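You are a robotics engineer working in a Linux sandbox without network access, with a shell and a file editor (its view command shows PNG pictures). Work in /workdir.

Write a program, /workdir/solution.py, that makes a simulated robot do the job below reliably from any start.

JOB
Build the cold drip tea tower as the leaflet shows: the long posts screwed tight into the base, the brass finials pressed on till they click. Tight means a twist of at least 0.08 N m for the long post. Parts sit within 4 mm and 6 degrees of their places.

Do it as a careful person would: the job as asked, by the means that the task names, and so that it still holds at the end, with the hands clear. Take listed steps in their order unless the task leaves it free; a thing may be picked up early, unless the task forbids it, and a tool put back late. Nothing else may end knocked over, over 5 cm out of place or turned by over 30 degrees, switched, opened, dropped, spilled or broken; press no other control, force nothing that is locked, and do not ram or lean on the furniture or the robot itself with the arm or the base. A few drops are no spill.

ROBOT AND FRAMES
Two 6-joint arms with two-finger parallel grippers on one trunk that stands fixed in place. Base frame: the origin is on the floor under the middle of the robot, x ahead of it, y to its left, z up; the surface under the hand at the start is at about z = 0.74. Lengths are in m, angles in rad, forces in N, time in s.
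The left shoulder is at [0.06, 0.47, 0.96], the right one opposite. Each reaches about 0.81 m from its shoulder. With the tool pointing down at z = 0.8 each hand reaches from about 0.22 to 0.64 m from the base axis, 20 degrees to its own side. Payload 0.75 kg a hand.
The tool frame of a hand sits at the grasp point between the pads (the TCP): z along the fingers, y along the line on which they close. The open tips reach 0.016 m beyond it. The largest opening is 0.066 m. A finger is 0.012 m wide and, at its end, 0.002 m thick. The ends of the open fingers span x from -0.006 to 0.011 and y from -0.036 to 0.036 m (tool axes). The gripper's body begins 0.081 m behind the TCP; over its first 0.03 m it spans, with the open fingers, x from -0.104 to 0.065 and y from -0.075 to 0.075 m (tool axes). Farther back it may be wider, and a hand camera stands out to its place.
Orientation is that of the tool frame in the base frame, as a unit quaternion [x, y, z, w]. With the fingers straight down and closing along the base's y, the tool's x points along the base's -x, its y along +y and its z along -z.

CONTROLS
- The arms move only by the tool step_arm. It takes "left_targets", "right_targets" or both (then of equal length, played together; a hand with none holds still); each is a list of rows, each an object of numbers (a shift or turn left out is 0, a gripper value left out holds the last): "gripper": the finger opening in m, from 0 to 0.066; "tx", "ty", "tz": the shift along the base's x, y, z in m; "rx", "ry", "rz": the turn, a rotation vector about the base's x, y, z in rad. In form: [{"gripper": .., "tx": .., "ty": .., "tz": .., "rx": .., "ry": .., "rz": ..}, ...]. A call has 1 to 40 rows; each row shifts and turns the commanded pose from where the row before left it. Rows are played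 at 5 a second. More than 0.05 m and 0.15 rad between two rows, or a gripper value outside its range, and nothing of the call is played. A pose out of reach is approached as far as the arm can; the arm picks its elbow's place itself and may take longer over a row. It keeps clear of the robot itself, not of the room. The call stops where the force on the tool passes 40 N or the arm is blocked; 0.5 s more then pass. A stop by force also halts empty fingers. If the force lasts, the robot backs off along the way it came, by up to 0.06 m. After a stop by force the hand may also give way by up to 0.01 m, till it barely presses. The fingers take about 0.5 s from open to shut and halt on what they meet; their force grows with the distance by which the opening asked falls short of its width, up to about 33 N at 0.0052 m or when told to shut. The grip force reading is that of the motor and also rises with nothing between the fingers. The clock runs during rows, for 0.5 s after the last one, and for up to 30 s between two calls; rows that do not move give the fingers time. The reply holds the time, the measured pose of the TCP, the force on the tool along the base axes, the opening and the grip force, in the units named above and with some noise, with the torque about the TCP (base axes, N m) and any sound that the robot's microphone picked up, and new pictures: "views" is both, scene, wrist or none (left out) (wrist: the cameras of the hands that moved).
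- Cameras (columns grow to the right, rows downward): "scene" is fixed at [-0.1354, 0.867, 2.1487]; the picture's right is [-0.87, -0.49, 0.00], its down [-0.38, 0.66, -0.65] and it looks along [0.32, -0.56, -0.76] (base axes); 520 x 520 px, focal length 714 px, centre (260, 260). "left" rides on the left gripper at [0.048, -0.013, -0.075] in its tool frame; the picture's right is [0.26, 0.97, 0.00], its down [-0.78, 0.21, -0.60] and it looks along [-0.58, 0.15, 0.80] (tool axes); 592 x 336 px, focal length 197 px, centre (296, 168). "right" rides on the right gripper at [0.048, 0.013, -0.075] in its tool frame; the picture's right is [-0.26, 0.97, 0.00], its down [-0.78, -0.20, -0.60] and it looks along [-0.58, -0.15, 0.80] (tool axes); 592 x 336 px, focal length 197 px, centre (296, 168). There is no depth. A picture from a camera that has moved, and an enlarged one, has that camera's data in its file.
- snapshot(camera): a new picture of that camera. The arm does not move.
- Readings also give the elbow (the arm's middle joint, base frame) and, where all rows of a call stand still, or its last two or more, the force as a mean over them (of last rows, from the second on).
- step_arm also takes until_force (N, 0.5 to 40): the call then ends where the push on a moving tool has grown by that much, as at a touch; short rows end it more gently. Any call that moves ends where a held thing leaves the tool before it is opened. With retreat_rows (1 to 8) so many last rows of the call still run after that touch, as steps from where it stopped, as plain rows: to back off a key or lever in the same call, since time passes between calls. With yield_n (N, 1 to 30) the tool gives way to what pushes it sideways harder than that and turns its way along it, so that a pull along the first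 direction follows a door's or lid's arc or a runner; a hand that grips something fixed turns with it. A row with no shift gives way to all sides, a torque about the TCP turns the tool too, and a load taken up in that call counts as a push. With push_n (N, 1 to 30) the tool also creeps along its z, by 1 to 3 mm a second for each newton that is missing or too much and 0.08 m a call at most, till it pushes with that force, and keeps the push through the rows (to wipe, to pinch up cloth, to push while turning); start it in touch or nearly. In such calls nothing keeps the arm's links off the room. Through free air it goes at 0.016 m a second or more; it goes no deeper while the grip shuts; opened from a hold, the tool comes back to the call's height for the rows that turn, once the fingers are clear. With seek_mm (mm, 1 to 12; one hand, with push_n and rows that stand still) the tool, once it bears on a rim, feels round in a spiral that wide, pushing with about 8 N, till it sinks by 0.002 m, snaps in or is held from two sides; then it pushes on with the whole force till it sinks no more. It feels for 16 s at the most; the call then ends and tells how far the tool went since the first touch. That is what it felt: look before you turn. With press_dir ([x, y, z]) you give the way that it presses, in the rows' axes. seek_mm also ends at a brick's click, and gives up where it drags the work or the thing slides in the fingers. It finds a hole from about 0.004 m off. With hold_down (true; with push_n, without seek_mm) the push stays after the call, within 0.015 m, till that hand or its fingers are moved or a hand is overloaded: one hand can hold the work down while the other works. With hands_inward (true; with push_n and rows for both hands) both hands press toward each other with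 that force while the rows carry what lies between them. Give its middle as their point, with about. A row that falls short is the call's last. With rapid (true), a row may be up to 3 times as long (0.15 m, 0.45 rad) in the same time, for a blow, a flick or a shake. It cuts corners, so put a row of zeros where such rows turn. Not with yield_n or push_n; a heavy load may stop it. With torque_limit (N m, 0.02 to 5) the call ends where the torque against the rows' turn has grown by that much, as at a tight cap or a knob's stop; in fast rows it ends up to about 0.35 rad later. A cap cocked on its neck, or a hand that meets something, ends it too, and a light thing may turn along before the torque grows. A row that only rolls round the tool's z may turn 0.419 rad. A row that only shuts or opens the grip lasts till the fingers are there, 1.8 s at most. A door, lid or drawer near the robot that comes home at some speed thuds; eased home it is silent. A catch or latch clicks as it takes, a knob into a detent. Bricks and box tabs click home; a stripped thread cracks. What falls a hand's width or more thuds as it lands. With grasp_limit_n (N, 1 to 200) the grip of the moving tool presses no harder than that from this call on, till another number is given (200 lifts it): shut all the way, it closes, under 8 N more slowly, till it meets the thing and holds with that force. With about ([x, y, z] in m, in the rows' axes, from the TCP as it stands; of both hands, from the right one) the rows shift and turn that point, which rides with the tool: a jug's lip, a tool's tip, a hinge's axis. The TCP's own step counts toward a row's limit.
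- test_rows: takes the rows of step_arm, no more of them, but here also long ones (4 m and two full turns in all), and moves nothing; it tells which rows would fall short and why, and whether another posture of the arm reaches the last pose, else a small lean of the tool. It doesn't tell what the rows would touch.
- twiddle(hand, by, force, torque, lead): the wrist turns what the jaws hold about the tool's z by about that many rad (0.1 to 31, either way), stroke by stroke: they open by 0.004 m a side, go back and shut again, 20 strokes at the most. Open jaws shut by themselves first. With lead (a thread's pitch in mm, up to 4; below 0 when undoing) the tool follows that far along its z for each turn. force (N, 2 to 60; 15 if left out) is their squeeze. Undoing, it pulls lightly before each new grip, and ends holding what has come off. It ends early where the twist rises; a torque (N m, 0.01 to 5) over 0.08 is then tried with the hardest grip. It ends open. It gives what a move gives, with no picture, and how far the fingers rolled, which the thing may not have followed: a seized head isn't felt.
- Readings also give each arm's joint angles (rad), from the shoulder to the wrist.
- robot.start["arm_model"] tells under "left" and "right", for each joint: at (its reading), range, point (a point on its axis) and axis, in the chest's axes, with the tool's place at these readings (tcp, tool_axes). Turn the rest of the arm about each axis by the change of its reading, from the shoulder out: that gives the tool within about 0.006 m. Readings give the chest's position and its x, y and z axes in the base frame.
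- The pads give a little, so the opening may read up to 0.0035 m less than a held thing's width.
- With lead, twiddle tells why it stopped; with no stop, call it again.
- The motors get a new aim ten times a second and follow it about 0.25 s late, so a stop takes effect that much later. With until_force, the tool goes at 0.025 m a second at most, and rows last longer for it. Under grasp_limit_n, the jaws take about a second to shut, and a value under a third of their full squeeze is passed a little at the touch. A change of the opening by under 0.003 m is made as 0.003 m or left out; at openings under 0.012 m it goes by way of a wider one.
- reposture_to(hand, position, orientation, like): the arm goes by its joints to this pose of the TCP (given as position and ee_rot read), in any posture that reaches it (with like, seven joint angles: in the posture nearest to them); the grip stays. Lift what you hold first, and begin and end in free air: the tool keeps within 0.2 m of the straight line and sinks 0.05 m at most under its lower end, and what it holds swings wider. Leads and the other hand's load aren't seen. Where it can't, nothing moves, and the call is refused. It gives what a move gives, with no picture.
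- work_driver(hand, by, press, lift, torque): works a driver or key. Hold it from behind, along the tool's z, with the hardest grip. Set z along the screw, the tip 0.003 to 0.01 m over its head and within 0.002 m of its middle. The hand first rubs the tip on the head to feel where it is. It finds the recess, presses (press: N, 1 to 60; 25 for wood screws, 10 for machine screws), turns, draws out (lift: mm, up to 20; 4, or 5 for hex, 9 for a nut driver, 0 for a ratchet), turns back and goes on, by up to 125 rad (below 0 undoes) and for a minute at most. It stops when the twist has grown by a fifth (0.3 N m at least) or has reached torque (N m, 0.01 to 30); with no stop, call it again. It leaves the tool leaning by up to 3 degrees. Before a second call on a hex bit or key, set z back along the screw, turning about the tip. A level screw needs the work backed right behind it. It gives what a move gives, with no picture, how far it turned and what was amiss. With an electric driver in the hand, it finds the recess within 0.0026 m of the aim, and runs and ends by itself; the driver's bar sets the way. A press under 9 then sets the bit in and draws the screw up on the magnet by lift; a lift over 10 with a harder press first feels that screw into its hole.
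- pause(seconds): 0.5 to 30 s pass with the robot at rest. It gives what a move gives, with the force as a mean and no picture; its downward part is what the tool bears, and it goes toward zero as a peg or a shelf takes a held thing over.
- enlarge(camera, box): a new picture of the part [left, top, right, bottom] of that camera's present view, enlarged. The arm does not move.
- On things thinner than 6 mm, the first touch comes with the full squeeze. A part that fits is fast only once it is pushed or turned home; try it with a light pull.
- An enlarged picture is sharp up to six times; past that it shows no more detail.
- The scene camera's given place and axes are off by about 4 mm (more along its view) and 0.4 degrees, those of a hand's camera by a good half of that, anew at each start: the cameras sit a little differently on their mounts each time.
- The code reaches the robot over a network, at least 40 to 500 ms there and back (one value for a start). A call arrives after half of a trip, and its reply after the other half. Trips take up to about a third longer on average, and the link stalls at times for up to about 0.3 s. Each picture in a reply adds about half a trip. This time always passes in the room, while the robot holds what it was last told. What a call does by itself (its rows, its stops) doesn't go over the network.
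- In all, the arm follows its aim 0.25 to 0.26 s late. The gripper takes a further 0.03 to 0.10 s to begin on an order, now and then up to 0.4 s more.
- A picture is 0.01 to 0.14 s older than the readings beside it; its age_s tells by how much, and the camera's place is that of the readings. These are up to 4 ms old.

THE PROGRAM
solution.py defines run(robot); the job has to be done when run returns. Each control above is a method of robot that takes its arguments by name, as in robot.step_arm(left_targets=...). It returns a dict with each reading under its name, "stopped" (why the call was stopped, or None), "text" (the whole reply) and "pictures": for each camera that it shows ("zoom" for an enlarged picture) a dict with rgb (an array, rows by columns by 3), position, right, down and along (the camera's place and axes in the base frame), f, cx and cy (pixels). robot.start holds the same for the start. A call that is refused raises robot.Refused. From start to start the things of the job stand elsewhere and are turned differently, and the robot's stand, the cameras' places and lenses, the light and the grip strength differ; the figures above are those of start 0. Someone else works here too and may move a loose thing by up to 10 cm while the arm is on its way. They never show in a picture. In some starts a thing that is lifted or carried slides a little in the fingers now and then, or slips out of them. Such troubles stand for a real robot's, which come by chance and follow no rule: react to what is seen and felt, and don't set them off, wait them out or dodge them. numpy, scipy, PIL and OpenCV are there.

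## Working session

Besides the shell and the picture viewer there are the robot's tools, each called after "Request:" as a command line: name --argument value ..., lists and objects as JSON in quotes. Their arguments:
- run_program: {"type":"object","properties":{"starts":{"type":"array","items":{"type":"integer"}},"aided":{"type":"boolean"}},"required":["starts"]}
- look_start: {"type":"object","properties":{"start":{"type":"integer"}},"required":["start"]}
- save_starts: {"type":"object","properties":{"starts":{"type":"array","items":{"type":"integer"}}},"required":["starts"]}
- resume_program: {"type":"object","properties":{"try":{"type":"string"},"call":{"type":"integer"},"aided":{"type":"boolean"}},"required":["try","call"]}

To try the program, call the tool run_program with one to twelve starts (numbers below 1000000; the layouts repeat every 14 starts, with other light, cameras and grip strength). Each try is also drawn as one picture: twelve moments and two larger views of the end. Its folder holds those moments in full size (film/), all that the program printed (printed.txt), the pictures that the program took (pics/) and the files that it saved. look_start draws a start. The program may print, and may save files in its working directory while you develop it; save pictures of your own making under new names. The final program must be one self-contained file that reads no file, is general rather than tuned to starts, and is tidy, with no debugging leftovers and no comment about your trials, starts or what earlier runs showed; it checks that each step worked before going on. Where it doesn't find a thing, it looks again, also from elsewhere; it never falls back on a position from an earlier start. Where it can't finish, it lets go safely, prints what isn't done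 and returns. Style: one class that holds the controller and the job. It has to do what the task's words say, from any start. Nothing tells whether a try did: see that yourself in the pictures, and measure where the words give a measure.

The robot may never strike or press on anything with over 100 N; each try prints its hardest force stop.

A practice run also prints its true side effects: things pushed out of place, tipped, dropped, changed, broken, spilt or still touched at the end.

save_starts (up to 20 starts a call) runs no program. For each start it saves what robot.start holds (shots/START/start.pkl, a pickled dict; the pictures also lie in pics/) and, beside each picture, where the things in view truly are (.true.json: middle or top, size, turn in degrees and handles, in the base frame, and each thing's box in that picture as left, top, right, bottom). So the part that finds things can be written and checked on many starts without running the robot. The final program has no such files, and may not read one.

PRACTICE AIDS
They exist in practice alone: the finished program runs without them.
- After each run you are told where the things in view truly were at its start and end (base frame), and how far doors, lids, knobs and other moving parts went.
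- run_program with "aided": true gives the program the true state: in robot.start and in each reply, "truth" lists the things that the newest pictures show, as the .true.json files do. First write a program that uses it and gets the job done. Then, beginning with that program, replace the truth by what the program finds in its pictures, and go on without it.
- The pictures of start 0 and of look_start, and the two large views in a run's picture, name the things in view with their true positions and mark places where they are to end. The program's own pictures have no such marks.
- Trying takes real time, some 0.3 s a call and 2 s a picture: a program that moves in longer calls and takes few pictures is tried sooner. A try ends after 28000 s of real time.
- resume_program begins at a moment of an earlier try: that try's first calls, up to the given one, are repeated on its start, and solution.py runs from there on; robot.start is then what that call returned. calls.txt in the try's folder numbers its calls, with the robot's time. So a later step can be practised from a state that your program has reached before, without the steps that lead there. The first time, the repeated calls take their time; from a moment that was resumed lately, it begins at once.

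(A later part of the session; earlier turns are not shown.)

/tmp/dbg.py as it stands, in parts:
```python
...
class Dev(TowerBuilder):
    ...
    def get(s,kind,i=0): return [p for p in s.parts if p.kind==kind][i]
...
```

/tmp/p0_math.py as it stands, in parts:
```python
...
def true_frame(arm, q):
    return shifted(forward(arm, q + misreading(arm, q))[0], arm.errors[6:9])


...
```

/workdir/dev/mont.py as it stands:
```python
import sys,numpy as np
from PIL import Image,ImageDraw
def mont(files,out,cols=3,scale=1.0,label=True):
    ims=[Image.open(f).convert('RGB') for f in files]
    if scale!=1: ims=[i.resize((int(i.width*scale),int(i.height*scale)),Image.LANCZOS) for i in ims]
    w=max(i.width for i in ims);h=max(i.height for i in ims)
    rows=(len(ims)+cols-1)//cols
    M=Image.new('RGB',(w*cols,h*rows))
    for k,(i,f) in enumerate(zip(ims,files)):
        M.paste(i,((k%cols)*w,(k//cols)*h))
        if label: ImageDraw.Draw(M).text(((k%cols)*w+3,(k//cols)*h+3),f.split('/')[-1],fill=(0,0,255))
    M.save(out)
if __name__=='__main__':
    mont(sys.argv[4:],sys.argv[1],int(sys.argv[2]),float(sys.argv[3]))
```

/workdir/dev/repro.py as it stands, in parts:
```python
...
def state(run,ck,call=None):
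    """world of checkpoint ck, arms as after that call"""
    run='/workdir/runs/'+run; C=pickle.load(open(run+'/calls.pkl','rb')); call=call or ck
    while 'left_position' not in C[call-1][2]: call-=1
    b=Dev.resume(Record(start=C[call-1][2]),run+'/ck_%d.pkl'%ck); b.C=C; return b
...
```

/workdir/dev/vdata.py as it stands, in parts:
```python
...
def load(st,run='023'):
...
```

```bash
cd /workdir; for s in 43 44 46 52 54; do echo == $s; awk '/plan globe/{f=1} /plan lid/{f=0} f' runs/028_start$s/log.txt | cut -c1-170 | tail -12; done
```

```text
== 43
   1002 t1853 globe 90 0.91 [-1.  -2.4  0.7 -2.6 -0.9  0. ] F [ 0.1 -0.1 -1.2] w66.0
   1004 t1855 globe 90 0.98 [-0.1  0.  -0.3 -0.1 -0.7  0.5] F [0.6 1.  1.1] w66.0
   1006 t1859 globe 90 0.98 [ -0.1   0.2   0.4 -12.4  -1.8  -0.7] F [-0.4  0.3 -0.1] w66.0
   1016 t1885 globe 144 0.96 [  2.8  -1.3 -38.8   8.9 -21.    0. ] F [ 1.1  0.6 -1.5] w47.6
   1019 t1888 globe 134 0.95 [  2.4   0.2 -12.3   8.7 -10.9   0. ] F [2.8 5.5 0.8] w47.6
   1022 t1891 globe 119 0.96 [ 0.7 -0.2 -5.4 10.1 -3.3  0. ] F [3.6 5.8 0.4] w47.6
   1023 t1894 globe 119 0.96 [3.4] F [ 3.   4.6 -1. ] w47.6
   1024 t1895 globe 119 0.96 [-0.2] F [ 2.6  2.1 -0.5] w47.6
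   1028 t1898 globe 183 0.87 [ 1.3 -0.6  0.6  0.  -1.3  0. ] F [2.  2.9 1. ] w65.6
   truth  globe [([0.429, 0.009, 1.025], -8.0, 0, [0.962, 1.088])] est mid [ 427.2    8.5 1024.4] z0 961.4 lean [1.3 0. ]
   truth  base [([0.429, 0.009, 0.761], -88.0, 0, [0.75, 0.772])] est mid [428.2   7.8 761.3] z0 750.3 lean [-0.7  0. ]
CKPT 1030 globe True cpu 182 wall 2707 mem 326 t 1898.4
== 44
   1132 t1812 globe 90 1.00 [ 0.  -0.2  0.1 -0.3 -1.4  0.3] F [ 0.8  0.6 -0.3] w66.1
   1134 t1816 globe 90 1.00 [ -0.1  -0.2  -0.4 -26.1  28.5   6.9] F [0.9 1.3 0.2] w66.1
   1144 t1845 globe 140 0.98 [  2.    0.5 -37.8  13.5 -29.    0. ] F [-0.8 -0.5 -2.8] w47.1
   1147 t1848 globe 118 0.97 [  3.    3.9  -9.9  14.  -18.4   0. ] F [ 2.7  5.9 -1.1] w47.1
   1150 t1850 globe 109 1.00 [ 2.1 -4.9 -6.1 -7.4 -1.3  0. ] F [ 3.1  5.  -1.9] w47.1
   1153 t1852 globe 109 0.99 [ 0.6 -0.8 -2.6  2.5  4.  -0. ] F [ 1.9  4.5 -1.5] w47.1
   1154 t1855 globe 109 0.99 [6.8] F [ 2.8  4.  -1.5] w47.1
   1155 t1856 globe 109 0.99 [0.1] F [2.3 3.3 1.3] w47.1
   1159 t1859 globe 174 0.99 [ 1.1 -0.6 -0.3  1.2  0.2 -0. ] F [2.1 4.2 2.5] w66.1
   truth  globe [([0.477, 0.008, 1.025], -4.0, 0, [0.962, 1.088])] est mid [ 477.     4.  1025.3] z0 962.3 lean [-0.2  1.2]
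   truth  base [([0.478, 0.007, 0.761], -93.0, 0, [0.75, 0.772])] est mid [478.3   3.1 761.2] z0 750.2 lean [-0.6  1.2]
CKPT 1161 globe True cpu 161 wall 2640 mem 338 t 1859.4
== 46
   931 t1550 globe 90 0.88 [-2.2  0.1 -1.   0.2  2.4  0.1] F [ 1.5 -1.6 -1.1] w65.8
   934 t1552 globe 90 0.81 [ 0.1  0.5 -0.1  1.3  1.3 -0.8] F [ 0.5 -0.4  1.1] w65.8
   937 t1556 globe 90 0.81 [ -0.6   0.4   0.6   0.5   3.  -14.1] F [-2.7  1.   0.8] w65.8
   946 t1579 globe 133 0.97 [ -0.4   0.8 -43.6  15.   -8.9   0. ] F [ 1.6  1.7 -1. ] w47.0
   949 t1581 globe 142 0.92 [ -1.1   2.7 -13.5  13.2  -0.3   0. ] F [ 4.5  3.2 -0.7] w47.0
   952 t1583 globe 141 0.96 [-0.5  0.8 -5.8  7.6 -4.2  0. ] F [ 3.9  3.4 -0.3] w47.0
   953 t1585 globe 141 0.96 [3.5] F [ 5.   3.2 -0.2] w47.0
   954 t1586 globe 141 0.96 [0.1] F [3.7 1.9 0.3] w47.0
   958 t1589 globe 216 1.00 [ 1.4  0.7 -0.1  0.9 -2.3  0. ] F [-0.5  0.8 -1.8] w66.0
   truth  globe [([0.479, -0.094, 1.025], 48.0, 0, [0.962, 1.088])] est mid [ 475.8  -95.6 1025.1] z0 962.1 lean [2.3 0.9]
   truth  base [([0.48, -0.093, 0.761], -93.0, 0, [0.75, 0.772])] est mid [477.1 -95.6 760.9] z0 749.9 lean [2.5 0.3]
CKPT 960 globe True cpu 166 wall 2179 mem 354 t 1589.3
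== 52
   854 t1463 globe 131 0.94 [  0.3   1.6 -15.3  10.4  -1.    0. ] F [ 3.2  3.4 -0.3] w46.4
   857 t1465 globe 124 0.96 [-0.4  1.3 -9.4 12.8  0.3 -0. ] F [4.4 2.3 0. ] w46.4
   860 t1467 globe 122 0.98 [ 1.2 -1.5 -2.8  4.   0.2 -0. ] F [ 3.4  2.9 -1. ] w46.4
   863 t1468 globe 129 0.96 [ -0.3   2.3 -11.6   2.7  -6.2   0. ] F [ 0.2 -0.1 -4.6] w46.4
   866 t1470 globe 126 0.96 [-1.3  1.3 -6.7 -2.6 -2.1  0. ] F [ 3.2  3.4 -0.6] w46.4
   869 t1472 globe 125 0.97 [  0.3  -0.9  -3.  -13.2  -1.8   0. ] F [3.1 2.7 0. ] w46.4
   870 t1474 globe 125 0.97 [3.6] F [ 3.5  3.8 -0.6] w46.4
   871 t1476 globe 125 0.97 [0.5] F [ 4.1  2.  -1.1] w46.4
   875 t1479 globe 142 0.99 [ 0.5 -0.8  0.   0.8  1.4 -0. ] F [-0.6  0.6 -2.7] w66.0
   truth  globe [([0.43, -0.092, 1.025], 57.0, 0, [0.962, 1.088])] est mid [ 430.4  -89.2 1025. ] z0 962.0 lean [-1.4  0.8]
   truth  base [([0.431, -0.092, 0.761], -91.0, 0, [0.75, 0.772])] est mid [430.6 -90.5 760.8] z0 749.8 lean [0.4 1.2]
CKPT 877 globe True cpu 165 wall 2110 mem 323 t 1478.6
== 54
   936 t1476 globe 90 1.00 [ 0.9 -0.7 -1.1  1.5  0.9 -0. ] F [-0.8 -1.4  0. ] w66.0
   938 t1478 globe 90 1.00 [-0.2  0.4  0.2  1.   0.2 -0.2] F [-2.8 -1.8  1.7] w66.0
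   942 t1483 globe 90 1.00 [ 0.4  0.5  1.  -6.7 -5.8  1. ] F [-1.6 -1.1 -0.7] w66.0
   952 t1508 globe 144 0.94 [  2.6  -0.9 -41.3  22.4 -17.8   0. ] F [ 1.   1.6 -2. ] w46.6
   955 t1510 globe 111 0.95 [  1.3   1.3  -6.8  24.5 -15.9   0. ] F [ 2.4  5.4 -0.5] w46.6
   958 t1512 globe 109 0.94 [  0.7   0.8  -1.3  12.3 -17.    0. ] F [ 1.8  3.3 -2.1] w46.6
   959 t1514 globe 109 0.94 [3.7] F [ 3.   4.9 -0.3] w46.6
   960 t1516 globe 109 0.94 [0.3] F [ 3.4  5.6 -0.9] w46.6
   964 t1519 globe 181 0.98 [-0.6 -0.4 -0.1  1.6 -0.6  0. ] F [2.6 3.7 1.2] w65.6
   truth  globe [([0.483, 0.062, 1.025], -23.0, 0, [0.962, 1.088])] est mid [ 487.1   58.3 1025.1] z0 962.1 lean [0.6 1.6]
   truth  base [([0.482, 0.063, 0.761], -89.0, 0, [0.75, 0.772])] est mid [485.8  58.2 761.2] z0 750.2 lean [ 1.  -0.7]
CKPT 966 globe True cpu 151 wall 2167 mem 329 t 1518.7
```

```bash
cd /workdir; ls runs/028_start51/ | grep -i globe; python3 dev/mont.py /tmp/m.png 2 1 $(ls runs/028_start51/d1048*globe* runs/028_start51/d1132*globe*)
```

```text
d1048_056_rightaimglobe.png
d1048_057_leftaimglobe.png
d1064_058_rightaimglobe.png
d1064_059_leftaimglobe.png
d1089_060_rightaimglobe.png
d1089_061_leftaimglobe.png
d1102_062_rightaimglobe.png
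d1102_063_leftaimglobe.png
d1125_067_rightaimglobe.png
d1125_068_leftaimglobe.png
d1132_069_rightconfglobe.png
d1132_070_leftconfglobe.png
d1163_074_leftaimglobe.png
d1163_075_rightaimglobe.png
d1169_076_leftconfglobe.png
d1169_077_rightconfglobe.png
```

View /tmp/m.png

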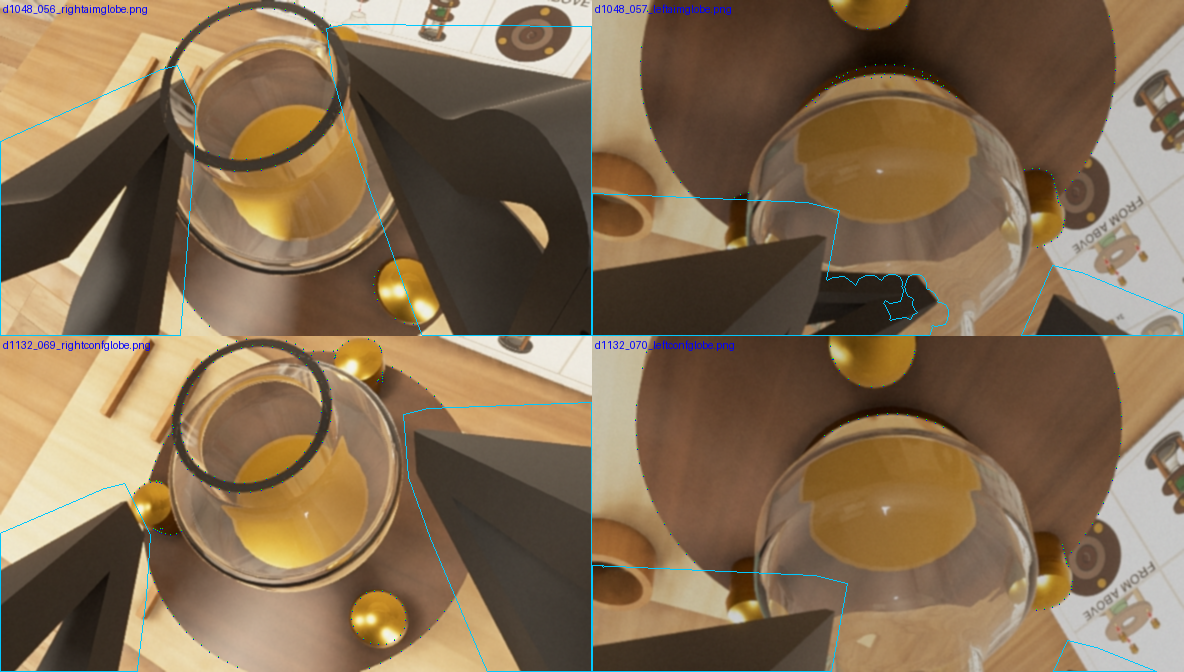

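```bash
cd /workdir; grep -n "globe\|SETBACK\|CKPT" runs/028_start48/log.txt | cut -c1-200 | tail -22; echo; grep -n "finial\|SETBACK\|CKPT" runs/028_start53/log.txt | cut -c1-200 | tail -32; ls runs/028_start48 | head -80 | tr '\n' ' '
```

```text
118:CKPT 419 long post True cpu 79 wall 1151 mem 341 t 798.1
157:CKPT 555 long post True cpu 89 wall 1591 mem 341 t 1060.4
169:CKPT 588 flask True cpu 93 wall 1652 mem 341 t 1115.3
182:CKPT 621 shelf True cpu 100 wall 1715 mem 341 t 1168.2
196:CKPT 657 glass True cpu 105 wall 1781 mem 341 t 1223.7
210:CKPT 694 short post True cpu 116 wall 1847 mem 341 t 1273.4
224:CKPT 735 short post True cpu 124 wall 1914 mem 341 t 1334.6
238:CKPT 772 short post True cpu 128 wall 1960 mem 341 t 1374.2
253:CKPT 811 shelf True cpu 134 wall 2029 mem 341 t 1431.2
271:CKPT 851 finial True cpu 141 wall 2088 mem 341 t 1477.4
289:CKPT 889 finial True cpu 145 wall 2147 mem 341 t 1523.4
307:CKPT 931 finial True cpu 150 wall 2212 mem 341 t 1576.4
308:== plan globe : globe [ 286.8 -417.8  739.2] right cost 2.7 tilt 1.05>1.05 cpu 0.4 t1576 final
309:   936 t1585 globe 90 0.09 [-6.2 13.1 -0.1 -0.1 -0.1 -0. ] F [-0.8 -0.1 -0.5] w65.9
310:!! SETBACK 936 t1585 globe the globe is not where it was
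311:!! SETBACK 1067 t1981 globe no globe is to be found
312:!! SETBACK 1185 t2320 globe no way is found to bring the globe to its place
313:!! SETBACK 1266 t2563 globe no way is found to bring the globe to its place
314:!! SETBACK 1416 t3000 globe no globe is to be found
315:!! SETBACK 1548 t3394 globe no globe is to be found
328:<run_path>.Setback: no globe is to be found
349:CKPT 1548 fail t 3394.3

280:   890 t1673 finial 42 0.88 [  6.    0.    1.9  -0.4  25.6 -23.   -9.2] F [-1.4 -0.7 10.9] w21.5
282:   891 t1675 finial 42 0.88 [ 11.   -0.2   3.1  -1.8  48.9 -38.5 -14.9] F [-0.6 -1.7 15.8] w21.5
283:   896 t1680 finial 83 0.76 [ 0.1 -0.1 -0.4  6.4 11.4 -0. ] F [ 4.1 -2.4  1.2] w37.4
284:   truth  finial [([0.499, 0.011, 1.011], 95.0, 0, [0.998, 1.024])] est mid [ 496.4   18.8 1011.4] z0 998.4 lean [-11.4   6.4]
286:CKPT 898 finial True cpu 150 wall 2269 mem 334 t 1679.5
287:== plan finial : finial [488.9 160.4 749.2] left cost 0.3 tilt 0.32>0.32 cpu 1.7 t1680 final
288:   903 t1690 finial 39 0.87 [-2.2  0.7 -1.3 -1.1  0.1  0. ] F [0.4 1.2 0.2] w35.1
289:   905 t1692 finial 39 0.85 [-0.2 -0.4  0.1 -0.4 -0.1  0. ] F [1.4 1.1 0.1] w35.1
290:   907 t1696 finial 39 0.85 [-0.5  0.4 -0.4  4.2  1.2  5.4] F [-2.1  1.9  1.5] w37.4
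291:   913 t1706 finial 23 0.78 [  2.    1.5 -22.   66.2  16.6  -0. ] F [ 0.1  0.1 -1.2] w21.8
292:   916 t1709 finial 24 0.92 [ -0.3   0.5 -15.9  29.3   5.4  -0. ] F [-2.6  3.6 -2.1] w21.8
293:   919 t1711 finial 24 0.96 [-0.4 -0.2 -9.9 -0.7 -3.8  0. ] F [-2.6  4.  -2.5] w21.8
294:   922 t1714 finial 24 0.88 [ 0.8  1.3 -4.8 12.7 -1.2  0. ] F [ 2.7 -4.   1.1] w21.8
295:   925 t1716 finial 24 0.88 [ 0.1  0.2 -2.1 15.8  2.5 -0. ] F [ 3.6 -3.2  0.3] w21.8
296:   926 t1719 finial 24 0.88 [4.8] F [ 3.6 -3.5  0. ] w21.8
297:   927 t1720 finial 24 0.88 [1.6] F [ 2.3 -3.6  1.5] w21.8
298:   928 t1722 finial 24 0.88 [ 6.   0.   1.8 -0.8  7.3 -0.9 -0.5] F [ 0.  -0.6  5. ] w21.8
299:   929 t1723 finial 24 0.88 [11.  -0.6  1.7 -1.9 12.3  1.7 -1. ] F [ 0.6 -1.  12.8] w21.8
301:   930 t1724 finial 24 0.88 [16.  -0.4  1.4 -2.7 15.7 -1.8  2.2] F [-0.4  0.9 18.4] w21.8
302:   935 t1729 finial 37 0.92 [-0.3  0.5 -0.1 20.  14.3 -0. ] F [ 0.4  0.4 -1.6] w36.7
303:   truth  finial [([0.404, 0.075, 1.011], -32.0, 0, [0.998, 1.024])] est mid [ 401.4   81.8 1011.1] z0 998.1 lean [-14.3  20. ]
305:CKPT 937 finial True cpu 155 wall 2332 mem 334 t 1729.2
306:== plan finial : finial [666.9 184.  737.8] left cost 1.5 tilt 0.64>0.96 cpu 0.3 t1729 final
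307:   942 t1738 finial 38 0.53 [ -2.    0.5  -0.3  30.8 -45.  -27.7] F [0.  0.4 0.5] w35.1
308:!! SETBACK 942 t1738 finial the finial is not where it was
309:!! SETBACK 976 t1833 finial no way is found to bring the finial to its place
310:!! SETBACK 1007 t1934 finial no way is found to bring the finial to its place
311:!! SETBACK 1039 t2029 finial no way is found to bring the finial to its place
312:!! SETBACK 1152 t2357 finial no way is found to bring the finial to its place
313:!! SETBACK 1184 t2449 finial no way is found to bring the finial to its place
326:<run_path>.Setback: no way is found to bring the finial to its place
347:CKPT 1184 fail t 2448.7
calls.pkl calls.txt ck_1548.pkl ck_273.pkl ck_419.pkl ck_555.pkl ck_588.pkl ck_621.pkl ck_63.pkl ck_657.pkl ck_694.pkl ck_735.pkl ck_772.pkl ck_811.pkl ck_851.pkl ck_889.pkl ck_931.pkl d0089_001_rightaimlongpost.png d0089_002_leftaimlongpost.png d0094_003_rightconflongpost.png d0094_004_leftconflongpost.png d0301_005_rightaimlongpost.png d0301_006_leftaimlongpost.png d0306_007_rightconflongpost.png d0306_008_leftconflongpost.png d0445_009_rightaimlongpost.png d0445_010_leftaimlongpost.png d0450_011_rightconflongpost.png d0450_012_leftconflongpost.png d0581_013_rightaimflask.png d0581_014_leftaimflask.png d0586_015_rightconfflask.png d0586_016_leftconfflask.png d0613_017_leftaimshelf.png d0613_018_rightaimshelf.png d0619_019_leftconfshelf.png d0619_020_rightconfshelf.png d0649_021_rightaimglass.png d0649_022_leftaimglass.png d0655_023_rightconfglass.png d0655_024_leftconfglass.png d0686_025_rightaimshortpost.png d0686_026_leftaimshortpost.png d0692_027_rightconfshortpost.png d0692_028_leftconfshortpost.png d0727_029_rightaimshortpost.png d0727_030_leftaimshortpost.png d0733_031_rightconfshortpost.png d0733_032_leftconfshortpost.png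 d0764_033_rightaimshortpost.png d0764_034_leftaimshortpost.png d0770_035_rightconfshortpost.png d0770_036_leftconfshortpost.png d0803_037_leftaimshelf.png d0803_038_rightaimshelf.png d0809_039_leftconfshelf.png d0809_040_rightconfshelf.png d0840_041_leftaimfinial.png d0840_042_rightaimfinial.png d0849_043_leftconffinial.png d0849_044_rightconffinial.png d0877_045_leftaimfinial.png d0877_046_rightaimfinial.png d0887_047_leftconffinial.png d0887_048_rightconffinial.png d0920_049_leftaimfinial.png d0920_050_rightaimfinial.png d0929_051_leftconffinial.png d0929_052_rightconffinial.png d0936_053_rightset.png d1067_054_rightset.png d1185_055_leftset.png d1266_056_rightset.png d1416_057_rightset.png d1548_058_leftset.png film film.png log.txt pics printed.txt 
```

```bash
cd /workdir; python3 - <<'E'
import json,glob,numpy as np
seen={}
for f in sorted(glob.glob('shots/*/pics/*scene.true.json')+glob.glob('shots/*/*scene.true.json')):
    T=json.load(open(f)); T=T if isinstance(T,list) else T.get('things',T)
    base=[t for t in T if t['name']=='tower base']
    names=set(t['name'] for t in T)
    for t in T:
        if t['name'] not in ('tower base','long post','short post','ring shelf','tea flask','leaf glass','water globe','globe lid','brass finial'):
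            seen.setdefault(t['name'],[]).append((np.round(np.array(t['centre'])-(np.array(base[0]['centre']) if base else 0),2).tolist(),t.get('size')))
print(len(seen))
for k,v in seen.items(): print(k,len(v),v[:4])
E
```

```text
2
drip tower board 1 [([0.0, 0.0, 0.0], [0.82, 0.37, 0.05])]
wiper cage 4 [([0.52, -0.75, 0.78], [0.108, 0.108, 0.07]), ([0.47, -0.8, 0.78], [0.108, 0.108, 0.07]), ([0.52, -0.75, 0.78], [0.108, 0.108, 0.07]), ([0.52, -0.75, 0.78], [0.108, 0.108, 0.07])]
```

```bash
cd /workdir; ls runs/028_start48/film; python3 - <<'E'
import pickle
m=pickle.load(open('looks/028_start48/files.pkl','rb'))
print([ (k,v.split('/')[-1]) for k,v in m.items() if 930<k<975])
E
python3 dev/mont.py /tmp/m.png 3 1 runs/028_start48/film/$(ls runs/028_start48/film | head -1) runs/028_start48/film/$(ls runs/028_start48/film | tail -2 | head -1) runs/028_start48/film/$(ls runs/028_start48/film | tail -1)
```

```text
00_0s.png
01_133s.png
02_356s.png
03_764s.png
04_1116s.png
05_1274s.png
06_1478s.png
07_1578s.png
08_1963s.png
09_2448s.png
10_2863s.png
11_3394s.png
[(931, '978_scene.json'), (932, '979_zoom.json'), (936, '983_zoom.json'), (939, '986_zoom.json'), (947, '994_zoom.json'), (948, '995_zoom.json'), (949, '996_zoom.json'), (950, '997_zoom.json'), (953, '1000_right.json'), (956, '1003_right.json'), (960, '1007_left.json'), (961, '1008_zoom.json'), (964, '1012_zoom.json'), (967, '1015_zoom.json'), (970, '1018_zoom.json'), (971, '1019_zoom.json'), (974, '1022_zoom.json')]
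```

View /workdir/runs/028_start48/film.png

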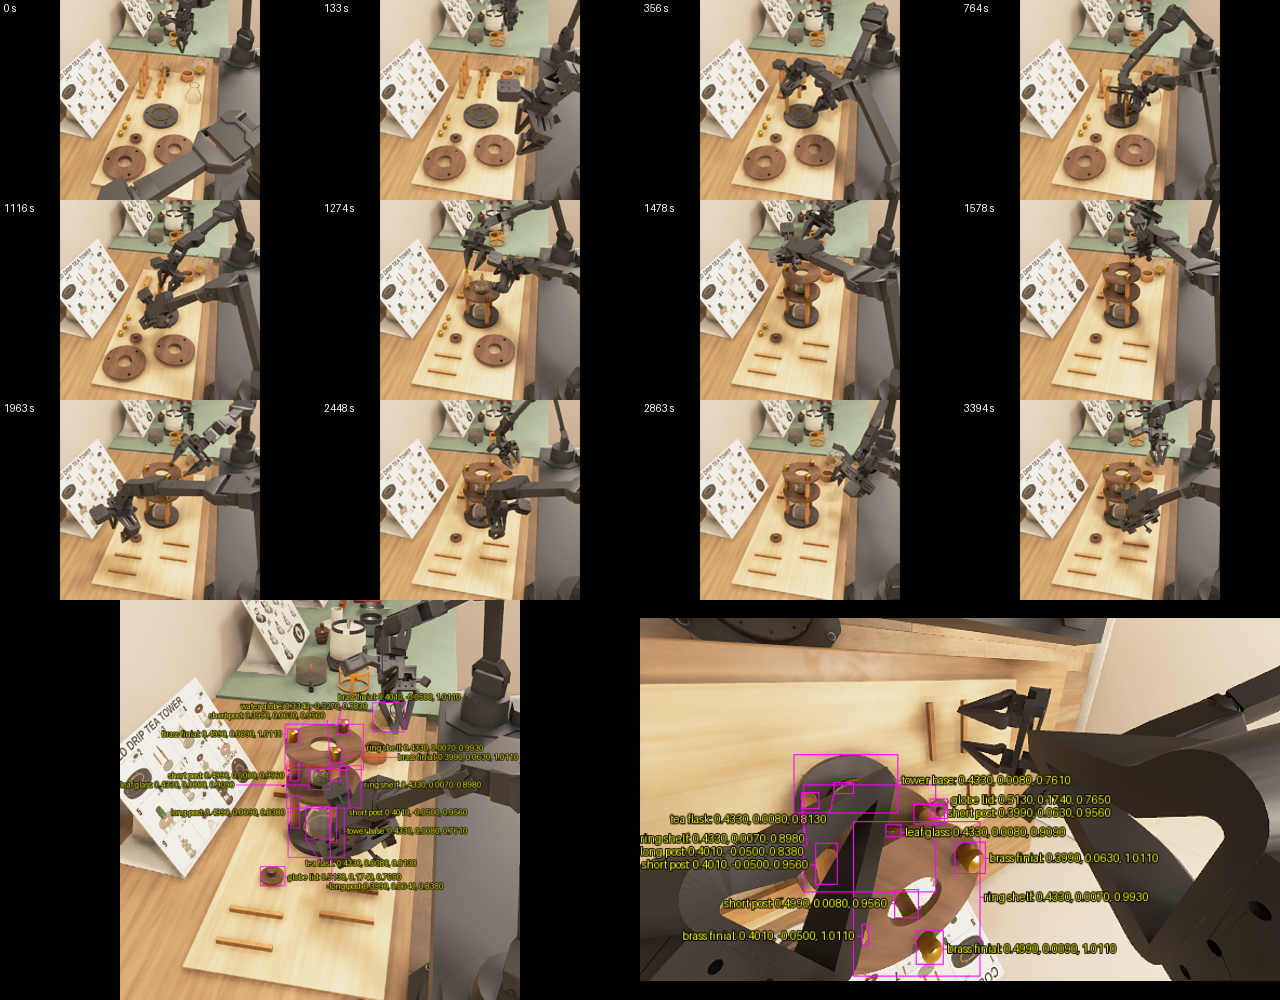

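```bash
cd /workdir/dev; cat > a13.py <<'E'
exec(open('/workdir/dev/repro.py').read())
for R in sorted(glob.glob('/workdir/runs/'+sys.argv[1]+'_*')):
    run=R.split('/')[-1]; ck=min(int(f.split('_')[-1][:-4]) for f in glob.glob(R+'/ck_*.pkl'))
    b=state(run,ck); C=b.C; out=[]
    for i,(c,k,r,j) in enumerate(C[:-1]):
        if c=='step_arm' and k.get('grasp_limit_n')==12:
            h=0 if 'left_targets' in k else 1; a=b.arms[h]
            if len(k[a.name+'_targets'])==1:
                z=[true_frame(a,C[n][3][h][0])[2,3]*1e3 for n in (i-1,i,i+1)]
                out.append((i+1,z[1]-z[0],z[2]-z[1],C[i+1][2][a.name+'_contact_force'][2],z[1]))
    last=0; G=[]
    for o in out:
        if o[0]-last>20: G.append([])
        G[-1].append(o); last=o[0]
    for g in G:
        g=np.array(g); print(run[-2:],int(g[0,0]),'n',len(g),'grip dz',g[:2,1],'stroke dz',g[:3,2],'mean %.1f'%g[:,2].mean(),'Fz',g[:3,3],'z',g[:3,4])
E
python3 a13.py 028
```

```text
43 112 n 24 grip dz [-0.3  0.3] stroke dz [ 0.1 -0.1 -0. ] mean -0.2 Fz [0.9 0.3 0.5] z [876.1 873.7 872.9]
43 329 n 14 grip dz [0.5 0.2] stroke dz [-0.3 -0.6  0. ] mean -0.1 Fz [2.  3.3 0.6] z [839.8 842.  839.5]
43 477 n 12 grip dz [-1.5  1.4] stroke dz [-0.1 -1.3 -0.6] mean 0.1 Fz [0.4 2.6 1. ] z [838.2 841.7 839.5]
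44 138 n 41 grip dz [-0.1  2.6] stroke dz [-0.9 -0.8 -0.9] mean -0.8 Fz [ 0.6 -0.6 -1.8] z [834.5 842.6 843.6]
44 487 n 16 grip dz [-1.6 -0.3] stroke dz [0.9 1.2 1.3] mean 1.1 Fz [3.1 1.7 2.3] z [839.7 838.9 840. ]
44 641 n 13 grip dz [0.5 2. ] stroke dz [-1.3 -0.5 -0.4] mean -0.5 Fz [ 1.1  0.4 -2. ] z [841.4 839.5 838.3]
45 130 n 1 grip dz [0.3] stroke dz [7.3] mean 7.3 Fz [-1.] z [830.7]
46 116 n 13 grip dz [-3.1 -3.9] stroke dz [-0.3  0.8  0.4] mean 0.1 Fz [ 2.1 -0.3  0.2] z [834.4 830.6 831.5]
46 265 n 17 grip dz [-3.   2.5] stroke dz [-0.5 -1.1 -1.1] mean -0.2 Fz [0.4 0.8 1.5] z [835.5 839.2 838.8]
46 432 n 11 grip dz [0.1 0. ] stroke dz [0.6 0.6 0.6] mean 0.8 Fz [1.1 0.6 1.2] z [838.2 836.7 836.6]
48 112 n 23 grip dz [ 0.2 -2.7] stroke dz [-0.  -0.6 -0.4] mean -0.1 Fz [0.8 0.4 0.3] z [873.3 875.4 876.3]
48 322 n 14 grip dz [-0.5  0.4] stroke dz [ 0.4 -0.5  0.1] mean 0.1 Fz [0.4 0.8 1.8] z [838.1 840.6 839.4]
48 466 n 13 grip dz [0.3 0.2] stroke dz [-1.  -0.7 -0.8] mean 0.0 Fz [0.2 1.2 0. ] z [840.7 839.5 839. ]
50 171 n 21 grip dz [-8.9  0.6] stroke dz [-0.2 -2.2 -0.5] mean -0.7 Fz [-5.  -0.2  0.2] z [865.4 873.5 875.3]
50 365 n 14 grip dz [-0.2 -0.6] stroke dz [-0.3 -0.6 -0.4] mean -0.5 Fz [ 1.2 -0.3 -0.7] z [875.8 872.7 871.8]
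50 513 n 1 grip dz [0.8] stroke dz [4.2] mean 4.2 Fz [-0.4] z [837.6]
51 123 n 20 grip dz [-1.8  1.7] stroke dz [0.4 0.3 0.4] mean 0.5 Fz [ 0.2  2.1 -0.5] z [838.3 842.7 836.4]
51 323 n 13 grip dz [-0.3 -1.1] stroke dz [2.  1.9 0.8] mean 1.4 Fz [3.3 0.8 5.6] z [856.3 854.6 856.9]
51 463 n 13 grip dz [-0.5 -0.8] stroke dz [-0.4  0.4  1.2] mean 0.6 Fz [ 1.2  1.4 -0.5] z [839.4 837.4 834.6]
52 114 n 12 grip dz [-1.6  5.2] stroke dz [-0.7 -0.7 -0.2] mean -0.4 Fz [ 0.2  1.2 -0.7] z [855.1 860.1 854.1]
52 247 n 14 grip dz [-0.1 -0.4] stroke dz [0.5 1.1 1.2] mean 0.6 Fz [ 2.9 -0.4  0.4] z [842.8 837.8 836.9]
52 395 n 11 grip dz [1.3 0. ] stroke dz [-1.6 -0.2 -0.6] mean 0.0 Fz [ 1.2 -0.6 -0.2] z [842.1 838.6 839.1]
53 128 n 27 grip dz [-3.2  0.4] stroke dz [ 0.3 -0.3 -0.3] mean 0.3 Fz [-0.4  1.7  2.5] z [834.4 839.2 841.6]
53 367 n 14 grip dz [ 0.2 -0.9] stroke dz [-1.7 -1.2 -1.7] mean -1.6 Fz [ 0.  -0.6 -0.3] z [838.4 837.5 839.4]
53 518 n 12 grip dz [ 0.4 -1.4] stroke dz [0.5 0.6 0.6] mean 0.6 Fz [ 0.8  0.8 -0.3] z [838.  836.6 837. ]
54 107 n 20 grip dz [ 0.4 -1.8] stroke dz [-0.3  0.2 -0.2] mean -0.2 Fz [-0.4  3.9  0. ] z [834.2 838.2 836.9]
54 294 n 14 grip dz [-0.2 -0.7] stroke dz [0.1 0.2 0.4] mean 0.1 Fz [ 2.1  1.  -0.5] z [839.1 839.1 837.3]
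54 437 n 13 grip dz [ 1.3 -0.2] stroke dz [-1.3 -0.9  1.3] mean 0.3 Fz [2.4 4.4 0.3] z [842.5 842.  834.5]
```

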